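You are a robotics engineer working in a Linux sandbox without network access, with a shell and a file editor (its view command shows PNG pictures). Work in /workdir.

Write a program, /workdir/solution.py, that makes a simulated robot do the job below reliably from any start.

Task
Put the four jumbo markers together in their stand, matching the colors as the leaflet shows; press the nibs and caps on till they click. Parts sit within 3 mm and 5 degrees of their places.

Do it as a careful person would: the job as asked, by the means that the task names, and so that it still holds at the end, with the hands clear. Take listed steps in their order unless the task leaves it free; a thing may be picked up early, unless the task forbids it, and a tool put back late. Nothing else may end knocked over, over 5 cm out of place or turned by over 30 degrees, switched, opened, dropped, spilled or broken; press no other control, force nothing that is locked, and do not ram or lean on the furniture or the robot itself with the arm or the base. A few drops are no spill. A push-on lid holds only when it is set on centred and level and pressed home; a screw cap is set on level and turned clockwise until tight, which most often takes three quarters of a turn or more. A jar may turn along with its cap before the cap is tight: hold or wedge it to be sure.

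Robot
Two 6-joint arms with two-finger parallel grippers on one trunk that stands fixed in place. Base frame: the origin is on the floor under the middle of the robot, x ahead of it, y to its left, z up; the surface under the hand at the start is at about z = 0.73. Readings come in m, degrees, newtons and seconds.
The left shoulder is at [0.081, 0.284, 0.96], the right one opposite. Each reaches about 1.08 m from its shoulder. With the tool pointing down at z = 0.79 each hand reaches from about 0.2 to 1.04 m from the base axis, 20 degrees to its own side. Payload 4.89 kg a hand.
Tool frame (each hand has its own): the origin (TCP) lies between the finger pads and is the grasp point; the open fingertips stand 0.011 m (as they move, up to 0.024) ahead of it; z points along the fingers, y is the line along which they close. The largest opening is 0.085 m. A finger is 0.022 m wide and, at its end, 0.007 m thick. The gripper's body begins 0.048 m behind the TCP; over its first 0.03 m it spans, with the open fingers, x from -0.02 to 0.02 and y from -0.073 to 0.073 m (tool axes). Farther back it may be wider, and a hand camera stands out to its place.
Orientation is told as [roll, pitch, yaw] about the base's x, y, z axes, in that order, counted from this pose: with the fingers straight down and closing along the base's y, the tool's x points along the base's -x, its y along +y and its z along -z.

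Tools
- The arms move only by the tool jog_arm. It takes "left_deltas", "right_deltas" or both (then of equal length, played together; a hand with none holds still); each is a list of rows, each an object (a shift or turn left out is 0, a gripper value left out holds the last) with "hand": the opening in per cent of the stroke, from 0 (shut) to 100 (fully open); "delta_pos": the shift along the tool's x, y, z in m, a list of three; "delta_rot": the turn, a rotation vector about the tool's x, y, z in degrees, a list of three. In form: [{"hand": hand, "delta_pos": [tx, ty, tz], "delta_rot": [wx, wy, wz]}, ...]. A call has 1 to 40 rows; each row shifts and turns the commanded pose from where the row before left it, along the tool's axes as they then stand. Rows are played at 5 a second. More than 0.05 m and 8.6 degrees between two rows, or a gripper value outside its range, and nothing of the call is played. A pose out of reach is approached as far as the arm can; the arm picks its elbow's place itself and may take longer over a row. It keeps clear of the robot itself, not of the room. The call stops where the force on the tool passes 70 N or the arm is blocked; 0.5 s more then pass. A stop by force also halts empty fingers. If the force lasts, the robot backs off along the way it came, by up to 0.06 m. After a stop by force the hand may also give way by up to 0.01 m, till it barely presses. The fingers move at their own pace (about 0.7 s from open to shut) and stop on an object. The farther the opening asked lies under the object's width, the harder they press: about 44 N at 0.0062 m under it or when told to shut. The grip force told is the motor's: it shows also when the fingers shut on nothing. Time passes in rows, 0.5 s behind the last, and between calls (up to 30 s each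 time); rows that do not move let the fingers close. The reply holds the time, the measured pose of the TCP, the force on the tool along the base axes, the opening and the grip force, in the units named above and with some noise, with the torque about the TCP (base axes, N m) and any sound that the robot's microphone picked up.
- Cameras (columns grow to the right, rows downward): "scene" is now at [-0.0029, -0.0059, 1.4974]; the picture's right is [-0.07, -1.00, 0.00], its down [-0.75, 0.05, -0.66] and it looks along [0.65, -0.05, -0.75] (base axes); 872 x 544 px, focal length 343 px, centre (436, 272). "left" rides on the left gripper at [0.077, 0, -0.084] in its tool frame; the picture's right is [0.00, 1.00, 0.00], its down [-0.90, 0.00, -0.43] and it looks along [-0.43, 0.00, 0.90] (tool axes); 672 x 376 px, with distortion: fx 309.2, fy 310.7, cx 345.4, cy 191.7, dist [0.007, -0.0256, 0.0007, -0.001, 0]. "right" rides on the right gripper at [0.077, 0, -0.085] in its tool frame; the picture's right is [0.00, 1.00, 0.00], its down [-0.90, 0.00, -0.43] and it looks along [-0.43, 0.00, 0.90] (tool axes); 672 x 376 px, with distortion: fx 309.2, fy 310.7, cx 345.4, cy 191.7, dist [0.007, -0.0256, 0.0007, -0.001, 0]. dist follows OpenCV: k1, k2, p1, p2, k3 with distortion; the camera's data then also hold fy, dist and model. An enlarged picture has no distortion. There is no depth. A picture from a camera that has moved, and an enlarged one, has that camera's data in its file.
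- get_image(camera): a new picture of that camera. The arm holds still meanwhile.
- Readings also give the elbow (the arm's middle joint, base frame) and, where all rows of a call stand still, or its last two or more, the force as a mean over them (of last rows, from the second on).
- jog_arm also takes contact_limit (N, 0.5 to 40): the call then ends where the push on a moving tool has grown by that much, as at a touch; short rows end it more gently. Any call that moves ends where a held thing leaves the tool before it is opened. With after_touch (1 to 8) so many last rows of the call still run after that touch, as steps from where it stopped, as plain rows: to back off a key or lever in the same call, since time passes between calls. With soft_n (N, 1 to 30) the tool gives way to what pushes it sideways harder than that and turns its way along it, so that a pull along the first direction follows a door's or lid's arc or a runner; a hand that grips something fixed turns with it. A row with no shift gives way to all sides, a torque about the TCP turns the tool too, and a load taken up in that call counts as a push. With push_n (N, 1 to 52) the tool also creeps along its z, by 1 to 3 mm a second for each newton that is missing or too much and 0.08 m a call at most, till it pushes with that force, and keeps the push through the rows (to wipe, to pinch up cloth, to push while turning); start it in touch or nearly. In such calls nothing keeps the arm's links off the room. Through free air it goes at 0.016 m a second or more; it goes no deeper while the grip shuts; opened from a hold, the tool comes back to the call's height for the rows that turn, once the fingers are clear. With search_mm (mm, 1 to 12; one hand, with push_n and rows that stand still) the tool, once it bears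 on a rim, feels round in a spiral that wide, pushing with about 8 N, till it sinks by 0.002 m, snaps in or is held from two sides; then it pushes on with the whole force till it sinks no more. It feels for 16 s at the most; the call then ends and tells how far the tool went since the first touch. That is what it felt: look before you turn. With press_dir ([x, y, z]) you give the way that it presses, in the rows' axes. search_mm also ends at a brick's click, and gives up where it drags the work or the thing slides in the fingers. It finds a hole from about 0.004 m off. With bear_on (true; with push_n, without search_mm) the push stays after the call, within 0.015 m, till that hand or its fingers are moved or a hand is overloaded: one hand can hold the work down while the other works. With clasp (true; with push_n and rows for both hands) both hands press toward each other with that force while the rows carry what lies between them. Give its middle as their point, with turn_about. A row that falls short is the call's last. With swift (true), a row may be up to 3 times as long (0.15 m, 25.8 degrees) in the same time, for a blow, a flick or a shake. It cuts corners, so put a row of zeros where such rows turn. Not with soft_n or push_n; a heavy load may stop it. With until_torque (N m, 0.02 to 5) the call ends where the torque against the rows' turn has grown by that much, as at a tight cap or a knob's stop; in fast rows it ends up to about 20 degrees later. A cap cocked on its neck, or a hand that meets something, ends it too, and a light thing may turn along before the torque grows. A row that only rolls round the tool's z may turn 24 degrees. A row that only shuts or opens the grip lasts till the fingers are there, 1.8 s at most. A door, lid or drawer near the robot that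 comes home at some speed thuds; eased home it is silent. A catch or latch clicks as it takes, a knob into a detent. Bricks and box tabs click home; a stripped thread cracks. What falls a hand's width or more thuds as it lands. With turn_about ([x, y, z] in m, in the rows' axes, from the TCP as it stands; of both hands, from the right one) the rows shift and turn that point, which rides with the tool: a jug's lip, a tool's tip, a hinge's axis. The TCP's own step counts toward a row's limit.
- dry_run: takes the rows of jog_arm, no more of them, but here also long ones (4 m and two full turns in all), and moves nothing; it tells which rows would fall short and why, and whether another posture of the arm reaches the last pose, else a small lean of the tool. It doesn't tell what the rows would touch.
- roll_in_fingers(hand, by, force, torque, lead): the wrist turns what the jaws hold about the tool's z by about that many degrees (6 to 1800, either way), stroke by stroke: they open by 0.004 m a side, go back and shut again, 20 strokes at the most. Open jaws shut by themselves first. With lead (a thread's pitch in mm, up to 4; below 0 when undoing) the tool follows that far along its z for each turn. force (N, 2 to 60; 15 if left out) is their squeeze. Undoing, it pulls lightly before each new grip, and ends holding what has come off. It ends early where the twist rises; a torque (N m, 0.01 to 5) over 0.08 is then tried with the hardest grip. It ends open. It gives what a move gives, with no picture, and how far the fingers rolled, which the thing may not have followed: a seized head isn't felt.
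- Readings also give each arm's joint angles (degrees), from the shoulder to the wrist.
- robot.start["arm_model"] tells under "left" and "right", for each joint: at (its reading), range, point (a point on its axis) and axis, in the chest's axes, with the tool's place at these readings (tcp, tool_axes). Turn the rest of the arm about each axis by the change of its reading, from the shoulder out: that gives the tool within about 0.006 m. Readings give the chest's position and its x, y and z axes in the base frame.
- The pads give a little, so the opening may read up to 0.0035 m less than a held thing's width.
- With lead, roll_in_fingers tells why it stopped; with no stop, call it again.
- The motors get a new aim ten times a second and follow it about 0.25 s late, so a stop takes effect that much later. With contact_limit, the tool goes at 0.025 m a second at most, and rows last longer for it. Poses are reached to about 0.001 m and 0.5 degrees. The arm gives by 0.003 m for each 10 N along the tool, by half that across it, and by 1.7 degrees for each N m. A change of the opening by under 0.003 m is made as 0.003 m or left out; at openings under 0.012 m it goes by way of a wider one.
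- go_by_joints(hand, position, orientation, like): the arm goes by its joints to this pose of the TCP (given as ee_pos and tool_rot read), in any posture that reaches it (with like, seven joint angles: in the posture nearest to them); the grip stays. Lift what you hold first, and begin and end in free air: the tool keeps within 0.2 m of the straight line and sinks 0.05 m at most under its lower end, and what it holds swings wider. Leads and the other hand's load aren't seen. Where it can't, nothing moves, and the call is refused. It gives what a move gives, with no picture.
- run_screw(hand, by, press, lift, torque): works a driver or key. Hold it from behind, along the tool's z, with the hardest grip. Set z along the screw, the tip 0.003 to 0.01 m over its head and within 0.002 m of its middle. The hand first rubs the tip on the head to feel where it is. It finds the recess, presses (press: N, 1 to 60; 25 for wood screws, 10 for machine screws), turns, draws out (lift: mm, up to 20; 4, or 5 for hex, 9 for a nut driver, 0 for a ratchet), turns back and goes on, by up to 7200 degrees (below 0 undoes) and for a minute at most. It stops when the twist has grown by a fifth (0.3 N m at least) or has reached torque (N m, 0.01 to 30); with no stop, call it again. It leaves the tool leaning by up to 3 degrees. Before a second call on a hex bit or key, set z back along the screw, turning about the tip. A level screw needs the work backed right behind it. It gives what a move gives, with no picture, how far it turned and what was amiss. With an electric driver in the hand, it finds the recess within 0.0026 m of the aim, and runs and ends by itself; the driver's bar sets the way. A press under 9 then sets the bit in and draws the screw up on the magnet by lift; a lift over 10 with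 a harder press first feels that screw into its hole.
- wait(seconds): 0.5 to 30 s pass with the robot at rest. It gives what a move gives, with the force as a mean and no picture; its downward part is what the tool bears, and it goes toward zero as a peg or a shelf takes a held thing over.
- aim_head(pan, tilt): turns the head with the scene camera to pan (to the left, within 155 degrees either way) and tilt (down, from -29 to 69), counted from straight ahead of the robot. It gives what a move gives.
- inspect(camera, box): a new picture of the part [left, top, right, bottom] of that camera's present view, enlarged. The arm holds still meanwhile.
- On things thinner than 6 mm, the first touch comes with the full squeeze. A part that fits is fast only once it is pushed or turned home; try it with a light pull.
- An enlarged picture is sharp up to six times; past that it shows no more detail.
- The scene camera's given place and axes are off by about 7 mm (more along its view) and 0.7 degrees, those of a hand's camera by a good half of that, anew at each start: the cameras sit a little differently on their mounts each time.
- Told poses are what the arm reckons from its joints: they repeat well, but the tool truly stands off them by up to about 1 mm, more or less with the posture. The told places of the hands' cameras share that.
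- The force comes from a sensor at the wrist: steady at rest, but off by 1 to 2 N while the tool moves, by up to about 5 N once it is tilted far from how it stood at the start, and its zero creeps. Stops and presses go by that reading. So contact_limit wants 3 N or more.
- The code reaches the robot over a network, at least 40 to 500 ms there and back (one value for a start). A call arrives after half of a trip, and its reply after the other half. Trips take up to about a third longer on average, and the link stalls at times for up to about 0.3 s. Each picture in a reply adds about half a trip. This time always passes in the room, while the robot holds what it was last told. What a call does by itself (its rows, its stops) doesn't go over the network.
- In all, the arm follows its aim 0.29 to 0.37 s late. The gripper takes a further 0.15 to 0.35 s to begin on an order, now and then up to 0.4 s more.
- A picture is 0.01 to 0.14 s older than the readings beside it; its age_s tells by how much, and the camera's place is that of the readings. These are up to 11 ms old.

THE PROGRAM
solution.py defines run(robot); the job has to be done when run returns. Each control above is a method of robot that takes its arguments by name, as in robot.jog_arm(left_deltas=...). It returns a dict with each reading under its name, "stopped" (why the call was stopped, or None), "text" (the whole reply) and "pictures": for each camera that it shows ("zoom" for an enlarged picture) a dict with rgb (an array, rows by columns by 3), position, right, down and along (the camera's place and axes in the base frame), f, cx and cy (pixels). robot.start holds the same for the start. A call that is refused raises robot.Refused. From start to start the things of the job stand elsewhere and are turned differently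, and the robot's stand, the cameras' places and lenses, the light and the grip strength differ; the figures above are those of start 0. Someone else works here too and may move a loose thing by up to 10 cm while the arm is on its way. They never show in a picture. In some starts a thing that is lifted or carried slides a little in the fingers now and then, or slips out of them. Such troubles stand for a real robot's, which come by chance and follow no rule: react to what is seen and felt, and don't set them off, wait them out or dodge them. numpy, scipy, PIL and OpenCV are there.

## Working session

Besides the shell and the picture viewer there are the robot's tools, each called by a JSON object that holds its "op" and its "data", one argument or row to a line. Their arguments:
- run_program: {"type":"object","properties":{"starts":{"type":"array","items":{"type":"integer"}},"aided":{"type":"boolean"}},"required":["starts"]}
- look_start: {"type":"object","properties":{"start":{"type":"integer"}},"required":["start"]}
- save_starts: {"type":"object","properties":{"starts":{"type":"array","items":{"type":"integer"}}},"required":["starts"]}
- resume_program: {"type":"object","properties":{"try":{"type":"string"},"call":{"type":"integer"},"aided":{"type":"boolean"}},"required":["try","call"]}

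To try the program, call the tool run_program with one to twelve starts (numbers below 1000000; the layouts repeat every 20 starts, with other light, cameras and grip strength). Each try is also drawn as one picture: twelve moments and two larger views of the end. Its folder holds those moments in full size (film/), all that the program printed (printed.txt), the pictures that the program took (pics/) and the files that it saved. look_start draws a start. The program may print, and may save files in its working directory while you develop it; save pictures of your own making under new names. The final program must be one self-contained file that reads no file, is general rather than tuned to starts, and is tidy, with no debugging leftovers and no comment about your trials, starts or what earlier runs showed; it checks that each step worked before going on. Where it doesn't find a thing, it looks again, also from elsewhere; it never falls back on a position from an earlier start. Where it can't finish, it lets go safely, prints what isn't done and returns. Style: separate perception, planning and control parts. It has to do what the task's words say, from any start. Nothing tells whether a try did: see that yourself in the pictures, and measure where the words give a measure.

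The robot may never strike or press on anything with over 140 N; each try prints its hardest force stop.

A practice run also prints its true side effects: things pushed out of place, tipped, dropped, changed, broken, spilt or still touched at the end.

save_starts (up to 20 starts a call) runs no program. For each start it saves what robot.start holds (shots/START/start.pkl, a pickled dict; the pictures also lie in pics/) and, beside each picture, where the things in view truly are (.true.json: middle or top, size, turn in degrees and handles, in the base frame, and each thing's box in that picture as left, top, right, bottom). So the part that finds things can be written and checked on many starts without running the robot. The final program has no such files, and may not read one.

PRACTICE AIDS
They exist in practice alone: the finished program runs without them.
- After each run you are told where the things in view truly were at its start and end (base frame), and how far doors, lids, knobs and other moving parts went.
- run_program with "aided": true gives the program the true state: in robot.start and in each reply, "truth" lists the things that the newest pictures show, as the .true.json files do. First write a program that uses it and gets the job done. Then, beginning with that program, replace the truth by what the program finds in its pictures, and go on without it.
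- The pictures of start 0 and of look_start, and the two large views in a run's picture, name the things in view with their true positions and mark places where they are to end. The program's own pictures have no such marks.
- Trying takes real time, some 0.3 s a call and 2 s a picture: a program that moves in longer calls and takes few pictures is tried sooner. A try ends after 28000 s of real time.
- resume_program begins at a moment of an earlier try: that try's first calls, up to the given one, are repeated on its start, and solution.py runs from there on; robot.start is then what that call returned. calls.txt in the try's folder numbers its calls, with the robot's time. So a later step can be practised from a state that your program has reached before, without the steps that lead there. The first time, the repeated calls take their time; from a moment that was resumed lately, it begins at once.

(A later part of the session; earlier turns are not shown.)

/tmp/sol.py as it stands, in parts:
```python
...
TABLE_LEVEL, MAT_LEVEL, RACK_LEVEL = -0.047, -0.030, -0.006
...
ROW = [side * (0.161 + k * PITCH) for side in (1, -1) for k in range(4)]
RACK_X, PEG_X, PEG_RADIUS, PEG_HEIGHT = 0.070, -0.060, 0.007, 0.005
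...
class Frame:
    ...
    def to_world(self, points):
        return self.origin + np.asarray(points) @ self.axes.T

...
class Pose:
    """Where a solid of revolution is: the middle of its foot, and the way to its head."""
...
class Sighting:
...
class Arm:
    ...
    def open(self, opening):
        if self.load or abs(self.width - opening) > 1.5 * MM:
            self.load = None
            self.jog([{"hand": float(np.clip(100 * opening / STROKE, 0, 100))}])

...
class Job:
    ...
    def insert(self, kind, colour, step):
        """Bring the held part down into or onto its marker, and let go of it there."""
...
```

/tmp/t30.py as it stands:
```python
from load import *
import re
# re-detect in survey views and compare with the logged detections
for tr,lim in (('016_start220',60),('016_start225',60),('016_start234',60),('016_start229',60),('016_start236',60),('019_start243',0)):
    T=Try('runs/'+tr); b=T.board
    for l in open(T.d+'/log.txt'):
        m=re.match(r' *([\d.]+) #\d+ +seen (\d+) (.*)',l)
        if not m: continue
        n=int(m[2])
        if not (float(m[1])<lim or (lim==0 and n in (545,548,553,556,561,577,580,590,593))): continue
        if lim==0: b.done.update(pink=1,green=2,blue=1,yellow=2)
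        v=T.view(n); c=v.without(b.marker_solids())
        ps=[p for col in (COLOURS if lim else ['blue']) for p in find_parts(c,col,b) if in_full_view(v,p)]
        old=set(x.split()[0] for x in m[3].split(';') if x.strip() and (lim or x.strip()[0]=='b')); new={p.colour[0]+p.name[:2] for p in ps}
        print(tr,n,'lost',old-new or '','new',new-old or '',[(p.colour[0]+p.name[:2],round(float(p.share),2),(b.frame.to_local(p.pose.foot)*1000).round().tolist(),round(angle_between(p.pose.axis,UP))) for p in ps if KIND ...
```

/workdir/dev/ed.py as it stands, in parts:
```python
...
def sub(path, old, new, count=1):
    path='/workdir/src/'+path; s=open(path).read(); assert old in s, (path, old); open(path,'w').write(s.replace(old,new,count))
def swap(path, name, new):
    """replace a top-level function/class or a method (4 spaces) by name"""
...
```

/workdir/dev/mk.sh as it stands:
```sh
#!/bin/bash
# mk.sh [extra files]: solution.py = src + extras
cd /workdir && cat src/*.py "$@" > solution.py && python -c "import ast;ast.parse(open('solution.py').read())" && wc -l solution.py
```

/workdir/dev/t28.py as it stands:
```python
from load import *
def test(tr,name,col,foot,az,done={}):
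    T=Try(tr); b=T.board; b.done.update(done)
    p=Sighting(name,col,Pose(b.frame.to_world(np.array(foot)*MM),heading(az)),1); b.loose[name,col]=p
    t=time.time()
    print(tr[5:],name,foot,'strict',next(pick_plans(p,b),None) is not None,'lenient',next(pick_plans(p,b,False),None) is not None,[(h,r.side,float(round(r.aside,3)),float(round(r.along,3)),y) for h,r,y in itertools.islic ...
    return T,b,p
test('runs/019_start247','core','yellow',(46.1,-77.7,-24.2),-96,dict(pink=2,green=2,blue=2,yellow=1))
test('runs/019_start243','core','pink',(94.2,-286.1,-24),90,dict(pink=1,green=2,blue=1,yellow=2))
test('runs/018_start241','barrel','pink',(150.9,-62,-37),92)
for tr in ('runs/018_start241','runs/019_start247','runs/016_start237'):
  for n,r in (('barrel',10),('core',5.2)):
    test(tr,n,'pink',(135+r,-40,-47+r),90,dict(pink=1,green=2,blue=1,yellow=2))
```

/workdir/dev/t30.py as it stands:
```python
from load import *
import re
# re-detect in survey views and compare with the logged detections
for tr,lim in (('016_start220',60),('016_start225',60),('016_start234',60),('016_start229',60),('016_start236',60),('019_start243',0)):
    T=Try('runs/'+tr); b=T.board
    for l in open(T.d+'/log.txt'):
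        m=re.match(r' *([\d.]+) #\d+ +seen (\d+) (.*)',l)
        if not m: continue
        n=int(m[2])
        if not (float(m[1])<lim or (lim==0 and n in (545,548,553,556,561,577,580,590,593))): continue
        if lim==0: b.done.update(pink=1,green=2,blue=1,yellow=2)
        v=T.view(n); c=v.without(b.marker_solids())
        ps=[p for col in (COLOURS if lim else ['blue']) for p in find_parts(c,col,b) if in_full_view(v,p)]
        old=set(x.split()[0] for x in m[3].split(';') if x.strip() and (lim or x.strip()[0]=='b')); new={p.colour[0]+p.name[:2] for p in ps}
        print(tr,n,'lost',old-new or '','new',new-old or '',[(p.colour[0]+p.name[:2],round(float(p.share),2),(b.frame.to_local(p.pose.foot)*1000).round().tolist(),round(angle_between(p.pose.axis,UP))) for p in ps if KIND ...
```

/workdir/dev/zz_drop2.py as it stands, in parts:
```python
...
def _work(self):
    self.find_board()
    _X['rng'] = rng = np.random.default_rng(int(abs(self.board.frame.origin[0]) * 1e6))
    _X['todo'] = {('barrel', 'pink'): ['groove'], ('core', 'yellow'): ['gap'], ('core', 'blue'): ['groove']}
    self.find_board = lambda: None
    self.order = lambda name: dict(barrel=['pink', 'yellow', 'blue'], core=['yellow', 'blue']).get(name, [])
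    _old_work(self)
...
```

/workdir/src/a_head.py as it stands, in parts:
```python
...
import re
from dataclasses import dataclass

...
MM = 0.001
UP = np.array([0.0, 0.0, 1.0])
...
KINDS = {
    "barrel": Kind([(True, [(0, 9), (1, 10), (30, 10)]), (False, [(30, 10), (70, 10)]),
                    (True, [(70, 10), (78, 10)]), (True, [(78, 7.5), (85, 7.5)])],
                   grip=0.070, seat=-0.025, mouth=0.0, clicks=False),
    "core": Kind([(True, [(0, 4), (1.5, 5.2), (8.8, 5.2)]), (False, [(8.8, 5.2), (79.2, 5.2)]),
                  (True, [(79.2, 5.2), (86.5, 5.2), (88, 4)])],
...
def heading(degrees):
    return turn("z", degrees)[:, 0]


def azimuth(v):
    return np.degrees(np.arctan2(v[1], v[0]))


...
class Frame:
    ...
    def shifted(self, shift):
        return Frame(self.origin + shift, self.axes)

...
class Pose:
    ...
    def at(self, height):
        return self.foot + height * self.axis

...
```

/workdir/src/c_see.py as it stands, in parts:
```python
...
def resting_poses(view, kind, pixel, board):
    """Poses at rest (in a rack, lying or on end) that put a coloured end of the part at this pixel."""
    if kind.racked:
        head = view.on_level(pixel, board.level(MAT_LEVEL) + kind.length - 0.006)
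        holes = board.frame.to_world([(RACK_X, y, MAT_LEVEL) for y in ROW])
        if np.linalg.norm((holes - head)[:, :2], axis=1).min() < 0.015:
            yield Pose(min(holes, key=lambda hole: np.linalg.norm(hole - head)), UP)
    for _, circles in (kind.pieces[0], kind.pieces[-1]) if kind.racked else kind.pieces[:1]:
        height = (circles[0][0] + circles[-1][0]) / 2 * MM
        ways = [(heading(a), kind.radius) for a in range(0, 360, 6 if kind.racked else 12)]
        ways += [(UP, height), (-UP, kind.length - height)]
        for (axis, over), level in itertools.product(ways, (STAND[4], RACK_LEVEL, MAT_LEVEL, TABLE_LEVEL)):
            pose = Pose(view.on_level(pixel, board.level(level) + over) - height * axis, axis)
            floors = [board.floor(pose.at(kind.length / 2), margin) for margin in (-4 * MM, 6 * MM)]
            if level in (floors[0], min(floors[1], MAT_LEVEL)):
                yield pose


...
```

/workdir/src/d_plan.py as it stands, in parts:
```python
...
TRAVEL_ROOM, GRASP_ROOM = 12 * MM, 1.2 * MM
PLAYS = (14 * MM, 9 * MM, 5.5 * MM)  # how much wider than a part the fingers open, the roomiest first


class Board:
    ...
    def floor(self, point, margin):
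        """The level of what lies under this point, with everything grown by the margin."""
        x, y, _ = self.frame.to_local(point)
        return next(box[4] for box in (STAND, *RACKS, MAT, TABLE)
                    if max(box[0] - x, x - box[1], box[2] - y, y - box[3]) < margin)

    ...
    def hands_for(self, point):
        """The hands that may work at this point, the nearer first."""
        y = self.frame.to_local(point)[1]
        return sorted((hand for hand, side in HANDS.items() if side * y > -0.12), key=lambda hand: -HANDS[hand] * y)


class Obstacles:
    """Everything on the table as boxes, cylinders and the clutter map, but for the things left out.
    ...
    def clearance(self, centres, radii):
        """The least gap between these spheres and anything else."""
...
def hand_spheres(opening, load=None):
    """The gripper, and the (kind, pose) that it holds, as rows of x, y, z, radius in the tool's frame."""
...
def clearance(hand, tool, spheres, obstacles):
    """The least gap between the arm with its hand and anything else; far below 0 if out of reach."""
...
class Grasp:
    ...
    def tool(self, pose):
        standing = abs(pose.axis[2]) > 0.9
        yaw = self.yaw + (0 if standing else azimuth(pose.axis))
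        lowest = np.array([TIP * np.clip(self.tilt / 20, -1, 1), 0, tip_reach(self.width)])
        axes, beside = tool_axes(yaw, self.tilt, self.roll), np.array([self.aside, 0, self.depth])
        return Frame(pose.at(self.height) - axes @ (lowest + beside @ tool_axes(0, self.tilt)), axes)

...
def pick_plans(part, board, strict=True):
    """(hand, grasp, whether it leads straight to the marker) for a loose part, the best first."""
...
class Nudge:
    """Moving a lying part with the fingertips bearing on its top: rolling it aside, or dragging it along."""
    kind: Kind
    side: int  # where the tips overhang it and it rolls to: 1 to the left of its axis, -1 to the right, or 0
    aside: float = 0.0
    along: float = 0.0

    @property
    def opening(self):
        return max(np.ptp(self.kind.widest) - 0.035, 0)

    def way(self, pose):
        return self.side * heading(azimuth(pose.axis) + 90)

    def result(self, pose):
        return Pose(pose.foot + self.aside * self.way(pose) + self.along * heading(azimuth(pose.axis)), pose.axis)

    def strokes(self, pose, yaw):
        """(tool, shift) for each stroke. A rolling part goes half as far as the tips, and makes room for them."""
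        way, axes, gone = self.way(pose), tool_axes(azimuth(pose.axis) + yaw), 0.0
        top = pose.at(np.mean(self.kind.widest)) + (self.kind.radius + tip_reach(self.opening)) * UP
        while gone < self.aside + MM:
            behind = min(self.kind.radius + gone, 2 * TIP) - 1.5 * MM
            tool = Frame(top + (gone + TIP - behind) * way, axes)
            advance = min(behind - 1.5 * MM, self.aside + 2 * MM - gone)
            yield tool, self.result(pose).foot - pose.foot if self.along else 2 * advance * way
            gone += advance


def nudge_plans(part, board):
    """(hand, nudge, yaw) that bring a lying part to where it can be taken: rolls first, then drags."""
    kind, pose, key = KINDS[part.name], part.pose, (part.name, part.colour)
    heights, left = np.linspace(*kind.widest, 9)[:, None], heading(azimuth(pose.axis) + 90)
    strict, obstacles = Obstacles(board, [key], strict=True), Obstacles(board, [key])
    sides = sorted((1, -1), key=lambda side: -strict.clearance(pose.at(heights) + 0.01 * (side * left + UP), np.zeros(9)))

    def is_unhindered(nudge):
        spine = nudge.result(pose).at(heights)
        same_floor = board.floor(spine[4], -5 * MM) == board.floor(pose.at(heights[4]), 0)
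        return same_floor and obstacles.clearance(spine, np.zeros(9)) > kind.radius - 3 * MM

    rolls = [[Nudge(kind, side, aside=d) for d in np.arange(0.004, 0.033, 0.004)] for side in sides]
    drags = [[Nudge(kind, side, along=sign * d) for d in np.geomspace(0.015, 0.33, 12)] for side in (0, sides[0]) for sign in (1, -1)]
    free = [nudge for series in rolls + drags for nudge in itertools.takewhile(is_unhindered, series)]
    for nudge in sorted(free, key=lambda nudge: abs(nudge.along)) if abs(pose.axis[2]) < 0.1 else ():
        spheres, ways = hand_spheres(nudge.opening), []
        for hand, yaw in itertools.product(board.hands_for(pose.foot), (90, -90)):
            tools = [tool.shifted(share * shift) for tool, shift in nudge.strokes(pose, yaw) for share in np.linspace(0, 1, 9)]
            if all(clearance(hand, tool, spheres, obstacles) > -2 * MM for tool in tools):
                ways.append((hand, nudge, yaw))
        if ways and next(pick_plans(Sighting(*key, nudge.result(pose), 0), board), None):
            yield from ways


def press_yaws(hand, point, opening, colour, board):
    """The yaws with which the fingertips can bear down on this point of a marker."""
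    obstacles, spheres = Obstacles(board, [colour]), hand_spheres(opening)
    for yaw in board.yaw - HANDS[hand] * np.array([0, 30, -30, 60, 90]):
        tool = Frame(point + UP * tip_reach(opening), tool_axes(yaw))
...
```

```bash
cd /workdir; cat > /tmp/e.py <<'EOF'
import sys; sys.path.insert(0,'/workdir/dev')
from ed import *
swap('d_plan.py','nudge_plans','''def nudge_plans(part, board):
    """(hand, nudge, yaw) that bring a lying part to where it can be taken: rolls first, then drags."""
    kind, pose, key = KINDS[part.name], part.pose, (part.name, part.colour)
    heights, left = np.linspace(*kind.widest, 9)[:, None], heading(azimuth(pose.axis) + 90)
    strict, obstacles = Obstacles(board, [key], strict=True), Obstacles(board, [key])
    sides = sorted((1, -1), key=lambda side: -strict.clearance(pose.at(heights) + 0.01 * (side * left + UP), np.zeros(9)))

    def is_unhindered(nudge):
        spine = nudge.result(pose).at(heights)
        same_floor = board.floor(spine[4], -5 * MM) == board.floor(pose.at(heights[4]), 0)
        return same_floor and obstacles.clearance(spine, np.zeros(9)) > kind.radius - 3 * MM

    def frees_it(nudge):
        moved = Sighting(*key, nudge.result(pose), 0)
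        return is_unhindered(nudge) and next(pick_plans(moved, board), None) is not None

    def has_room(hand, nudge, yaw):
        tools = [tool.shifted(share * shift) for tool, shift in nudge.strokes(pose, yaw) for share in np.linspace(0, 1, 9)]
        return all(clearance(hand, tool, hand_spheres(nudge.opening), obstacles) > -2 * MM for tool in tools)

    rolls = [[Nudge(kind, side, aside=d) for d in np.arange(0.004, 0.033, 0.004)] for side in sides]
    drags = [[Nudge(kind, 0, along=sign * d) for d in np.geomspace(0.02, 0.33, 9)] for sign in (1, -1)]
    nudges = [nudge for series in rolls + drags for nudge in itertools.takewhile(is_unhindered, series)]
    for nudge in sorted(nudges, key=lambda nudge: abs(nudge.along)) if abs(pose.axis[2]) < 0.1 else ():
        variants = [replace(nudge, side=side) for side in (0, 0.5, -0.5, sides[0])] if nudge.along else [nudge]
        sequels = [replace(nudge, side=side, aside=0.02) for side in sides] if nudge.along else []
        ways = [way for way in itertools.product(board.hands_for(pose.foot), variants, (90, -90)) if has_room(*way)]
        if ways and any(map(frees_it, [nudge] + sequels)):
            yield from ways''')
sub('a_head.py','from dataclasses import dataclass','from dataclasses import dataclass, replace')
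sub('d_plan.py','''    side: int  # where the tips overhang it and it rolls to: 1 to the left of its axis, -1 to the right, or 0''','''    side: float  # where the tips overhang it and it rolls to: 1 is to the left of its axis, -1 to the right''')
EOF
python /tmp/e.py; sed -i "s/^test('runs\/018_start241','barrel'/test('runs\/021_start243','core','yellow',(43,-156.5,-24.2),90,dict(pink=1,blue=1,yellow=1))\n&/" dev/t28.py; python dev/t28.py | head -6; awk '$1>=740' runs/021_start243/log.txt | tr -s ' ' | cut -c1-150
python - <<'EOF'
s=open('dev/zz_drop2.py').read()
s=s.replace("{('barrel', 'pink'): ['groove'], ('core', 'yellow'): ['gap'], ('core', 'blue'): ['groove']}","{('core', 'yellow'): ['gap']}")
s=s.replace("dict(barrel=['pink', 'yellow', 'blue'], core=['yellow', 'blue'])","dict(barrel=['yellow', 'blue'], core=['yellow'])")
open('dev/zz_drop2.py','w').write(s)
EOF
dev/mk.sh dev/z_debug.py dev/zz_drop2.py
```

```text
019_start247 core (46.1, -77.7, -24.2) strict False lenient False [('right', 0, 0.0, -0.04, 90)] 2.6
019_start243 core (94.2, -286.1, -24) strict False lenient False [('right', -1, 0.02, 0.0, -90)] 1.6
021_start243 core (43, -156.5, -24.2) strict False lenient False [('right', 0.5, 0.0, 0.02, 90)] 1.4
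018_start241 barrel (150.9, -62, -37) strict False lenient False [('right', 0, 0.0, 0.02, -90)] 6.5
018_start241 barrel (145, -40, -37) strict False lenient False [('right', 0, 0.0, 0.02, -90)] 6.9
018_start241 core (140.2, -40, -41.8) strict False lenient False [('right', -1, 0.0, 0.04, -90)] 8.7
 740.1 #440 l [-25.7 -84.2 78.1] [ 0.3 55.2 -0.3] F [-0.9 -1.8 0.1] w 10.5 ['contac'] []
 741.5 #441 l [-26.4 -84.1 76. ] [ 0.3 55.3 -0.3] F [-0.6 -1.8 0.2] w 10.5 [] []
 741.5 #441 ease [-0.8 -1.8 -0.4]
 751.5 #450 seating 447 [ -0.7 -83.8 0.1] lean [0.1 0.1] proud 0.28 true (0.0, 0)
 751.5 #450 == yellow core 2
 756.5 #456 seating 453 [-0.7 27.7 0.2] lean [ 0. -0.4] proud None true (-52.0, 90)
 765.3 #461 pick right w 10 play 14 h 80 yaw -0 tilt 0 roll 0.0
 765.3 #462 refine 462 [ 53. -182. -30.] az -23 lean 0.2 moved [0. 0. 0.] 0.00 err [ 9.6 -69.4 38.6] tilt 90
 765.3 #462 SETBACK it isn't where it was seen before
 771.8 #465 end cpu 56
1893 solution.py
```

```bash
cd /workdir; cat > /tmp/e.py <<'EOF'
import sys; sys.path.insert(0,'/workdir/dev')
from ed import *
swap('d_plan.py','nudge_plans','''def nudge_plans(part, board, asides=ROLLS, alongs=DRAGS):
    """(hand, nudge, yaw) that bring a lying part to where it can be taken: rolls first, then drags."""
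    kind, pose, key = KINDS[part.name], part.pose, (part.name, part.colour)
    heights, left = np.linspace(*kind.widest, 9)[:, None], heading(azimuth(pose.axis) + 90)
    strict, obstacles = Obstacles(board, [key], strict=True), Obstacles(board, [key])
    sides = sorted((1, -1), key=lambda side: -strict.clearance(pose.at(heights) + 0.01 * (side * left + UP), np.zeros(9)))

    def is_unhindered(nudge):
        spine = nudge.result(pose).at(heights)
        same_floor = board.floor(spine[4], -5 * MM) == board.floor(pose.at(heights[4]), 0)
        return same_floor and obstacles.clearance(spine, np.zeros(9)) > kind.radius - 3 * MM

    def has_room(hand, nudge, yaw):
        tools = (tool.shifted(share * shift) for tool, shift in nudge.strokes(pose, yaw) for share in np.linspace(0, 1, 9))
        return all(clearance(hand, tool, hand_spheres(nudge.opening), obstacles) > -2 * MM for tool in tools)

    def frees_it(nudge):
        moved = Sighting(*key, nudge.result(pose), 0)
        return any(pick_plans(moved, board)) or nudge.along and any(nudge_plans(moved, board, ROLLS[1::2], ()))

    rolls = [[Nudge(kind, side, aside=aside) for aside in asides] for side in sides]
    drags = [[Nudge(kind, 0, along=sign * along) for along in alongs] for sign in (1, -1)]
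    nudges = [nudge for series in rolls + drags for nudge in itertools.takewhile(is_unhindered, series)]
    for nudge in sorted(nudges, key=lambda nudge: abs(nudge.along)) if abs(pose.axis[2]) < 0.1 else ():
        variants = [replace(nudge, side=side) for side in (0, 0.5, -0.5, sides[0])] if nudge.along else [nudge]
        ways = [way for way in itertools.product(board.hands_for(pose.foot), variants, (90, -90)) if has_room(*way)]
        if ways and frees_it(nudge):
            yield from ways''')
sub('d_plan.py','''the roomiest first
''','''the roomiest first
ROLLS, DRAGS = np.arange(0.004, 0.033, 0.004), np.geomspace(0.025, 0.33, 8)  # how far a part may be nudged
''')
swap('d_plan.py','in_rack','''    def nearest_hole(self, point):
        """The bottom of the rack's hole that is nearest to this point."""
        holes = self.frame.to_world([(RACK_X, y, MAT_LEVEL) for y in ROW])
        return holes[np.linalg.norm(holes - point, axis=1).argmin()]

    def in_rack(self, pose):
        return pose.axis[2] > 0.95 and np.linalg.norm(pose.foot - self.nearest_hole(pose.foot)) < 0.01''')
sub('c_see.py','''        holes = board.frame.to_world([(RACK_X, y, MAT_LEVEL) for y in ROW])
        if np.linalg.norm((holes - head)[:, :2], axis=1).min() < 0.015:
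            yield Pose(min(holes, key=lambda hole: np.linalg.norm(hole - head)), UP)
''','''        hole = board.nearest_hole(head)
        if np.linalg.norm((hole - head)[:2]) < 0.015:
            yield Pose(hole, UP)
''')
EOF
python /tmp/e.py;  python dev/t28.py | head -6; python dev/t30.py | grep -v "lost  new  \[\]"; dev/mk.sh dev/z_debug.py dev/zz_drop2.py
```

```text
019_start247 core (46.1, -77.7, -24.2) strict False lenient False [('right', 0, 0.0, -0.025, 90)] 1.4
019_start243 core (94.2, -286.1, -24) strict False lenient False [('right', -1, 0.02, 0.0, -90)] 1.6
021_start243 core (43, -156.5, -24.2) strict False lenient False [('right', 0.5, 0.0, 0.025, 90)] 1.6
018_start241 barrel (150.9, -62, -37) strict False lenient False [('right', 0, 0.0, 0.052, -90)] 15.7
018_start241 barrel (145, -40, -37) strict False lenient False [('right', 0, 0.0, 0.036, -90)] 15.7
018_start241 core (140.2, -40, -41.8) strict False lenient False [('right', -1, 0.0, 0.025, -90)] 5.0
019_start243 548 lost  new  [('bco', 1.0, [-26.0, -17.0, 5.0], 90)]
019_start243 553 lost  new {'bco'} [('bco', 0.95, [-35.0, -29.0, 58.0], 180)]
019_start243 593 lost  new  [('bco', 0.93, [-26.0, -17.0, 5.0], 90)]
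1897 solution.py
```

{"op": "run_program", "data": {
  "starts": [243],
  "aided": true
}}

```text
start 243: the program ran to its end; ended at 400 s after 238 calls; force stops 0; side effects: none; picture: runs/022_start243/film.png
truly, at the start (base frame, m): pink jumbo barrel middle [0.535, 0.278, 0.789], turned -90.0 degrees; pink ink core middle [0.535, -0.324, 0.791], turned -90.0 degrees; yellow jumbo barrel middle [0.535, 0.166, 0.789], turned -90.0 degrees; yellow ink core middle [0.535, -0.156, 0.791], turned -90.0 degrees; green jumbo barrel middle [0.535, 0.334, 0.789], turned -90.0 degrees; green ink core middle [0.535, -0.268, 0.791], turned -90.0 degrees; blue jumbo barrel middle [0.535, 0.222, 0.789], turned -90.0 degrees; blue ink core middle [0.535, -0.212, 0.791], turned -90.0 degrees; pink jumbo nib middle [0.367, 0.24, 0.757], turned 99.0 degrees; pink jumbo cap middle [0.39, 0.113, 0.757], turned 139.0 degrees; yellow jumbo nib middle [0.463, -0.156, 0.757], turned 86.0 degrees; yellow jumbo cap middle [0.583, -0.231, 0.757], turned -113.0 degrees; green jumbo nib middle [0.576, 0.318, 0.757], turned -88.0 degrees; green jumbo cap middle [0.498, -0.354, 0.757], turned -44.0 degrees; blue jumbo nib middle [0.419, 0.436, 0.74], turned 34.0 degrees; blue jumbo cap middle [0.488, -0.397, 0.74], turned 123.0 degrees
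truly, at the end (base frame, m): pink jumbo barrel middle [0.535, 0.278, 0.789], turned -90.0 degrees; pink ink core middle [0.535, -0.324, 0.791], turned -90.0 degrees; yellow jumbo barrel middle [0.465, 0.033, 0.794], turned -90.0 degrees; yellow ink core middle [0.465, 0.033, 0.804], turned 6.0 degrees; green jumbo barrel middle [0.535, 0.334, 0.789], turned -90.0 degrees; green ink core middle [0.535, -0.268, 0.791], turned -90.0 degrees; blue jumbo barrel middle [0.465, -0.08, 0.794], turned -89.0 degrees; blue ink core middle [0.535, -0.212, 0.791], turned -90.0 degrees; pink jumbo nib middle [0.369, 0.24, 0.757], turned 10.0 degrees; pink jumbo cap middle [0.391, 0.114, 0.757], turned 51.0 degrees; yellow jumbo nib middle [0.465, -0.156, 0.757], turned -4.0 degrees; yellow jumbo cap middle [0.584, -0.232, 0.757], turned -24.0 degrees; green jumbo nib middle [0.578, 0.318, 0.757], turned 1.0 degrees; green jumbo cap middle [0.499, -0.352, 0.757], turned 45.0 degrees; blue jumbo nib middle [0.419, 0.436, 0.74], turned 34.0 degrees; blue jumbo cap middle [0.488, -0.397, 0.74], turned 123.0 degrees
```

```bash
cd /workdir; grep "MESS\|SETBACK\|roll_out\|rolled\|orient\|make_room\| pick \|laid" runs/022_start243/log.txt | tr -s ' ' | cut -c1-115; awk '/roll_out/{c++} c==1' runs/022_start243/log.txt | head -14 | tr -s ' ' | cut -c1-130; dev/mk.sh dev/z_debug.py
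```

```text
 62.8 #43 pick left w 20 play 14 h 70 yaw -0 tilt 0 roll 0.0
 115.7 #81 pick left w 20 play 14 h 70 yaw -0 tilt 0 roll 0.0
 171.9 #119 pick right w 10 play 14 h 80 yaw -0 tilt 0 roll 0.0
 192.1 #131 MESS core yellow gap 0.043 -0.125
 195.1 #133 SETBACK (messed up on purpose)
 220.5 #150 orient yellow core [ 42.8 -155.7 -24. ] az 91 lean 89.8 0.85 err [0.2 0.2 0.6] tilt 90 
 220.5 #150 roll_out [ 42.8 -155.7 -24. ] az 91 lean 89.8
 249.0 #162 rolled True
 269.8 #170 orient yellow core [ 42.7 -138.3 -24. ] az 91 lean 89.9 0.91 err [0. 0.5 0.5] tilt 90 
 269.8 #170 roll_out [ 42.7 -138.3 -24. ] az 91 lean 89.9
 319.0 #196 rolled True
 339.8 #204 orient yellow core [ 52.8 -138.2 -23.8] az 91 lean 89.9 0.71 err [ 0.2 -0.3 0.7] tilt 90 
 346.1 #207 pick right w 10 play 6 h 80 yaw 0 tilt -35 roll 0.0
 220.5 #150 roll_out [ 42.8 -155.7 -24. ] az 91 lean 89.8
 232.1 #152 r [ 39.2 -111.1 51.8] [-179.5 -0. -0.2] F [-0.8 0. -0.2] w 85.3 [] []
 233.5 #153 r [ 39.2 -111.1 51.8] [-179.5 -0. -0.2] F [-0.7 0.1 -0.4] w 50.5 [] []
 233.5 #154 refine 154 [ 42.7 -156.6 -24.9] az 90 lean 89.5 moved [ 0.3 -0.9 -0.4] 0.77 err [ 0.3 -0.7 -0.1] tilt 90
 235.8 #155 r [ 38.3 -112. 7.1] [-179.5 -0. -0.2] F [-0.6 0.9 -0.5] w 50.5 [] []
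 237.2 #156 r [ 38.7 -113.5 6.3] [-179.5 -0. 0.3] F [-0.9 0.9 -0.2] w 50.5 [] []
 238.6 #157 r [ 39.5 -112.5 7.4] [180. -0. -0.2] F [-0.9 0.6 -0.3] w 50.5 [] []
 240.7 #158 r [ 38.3 -112.3 2.2] [180. -0. -0.2] F [-1. 0.4 -0.2] w 50.5 ['contac'] stopped in row 7 (right hand): touch by as muc
 242.2 #159 r [ 38.4 -112.3 2.1] [-179.6 -0. 0. ] F [-1. 0.3 2.6] w 50.5 [] []
 244.6 #160 r [ 38.6 -87.3 1.7] [-179.5 -0.1 0. ] F [ 0.1 -2. 3.4] w 50.5 ['contac'] []
 247.2 #161 r [ 38.1 -86.8 7.1] [-179.5 0. -0.1] F [-0.1 -0.1 -0.8] w 50.5 [] []
 249.0 #162 r [ 38.9 -86.9 57.5] [-179.5 0. -0.1] F [-0.5 -0.2 -0.6] w 50.5 [] []
 249.0 #162 rolled True
 269.8 #170 seen 167 yco 0.99
1851 solution.py
```

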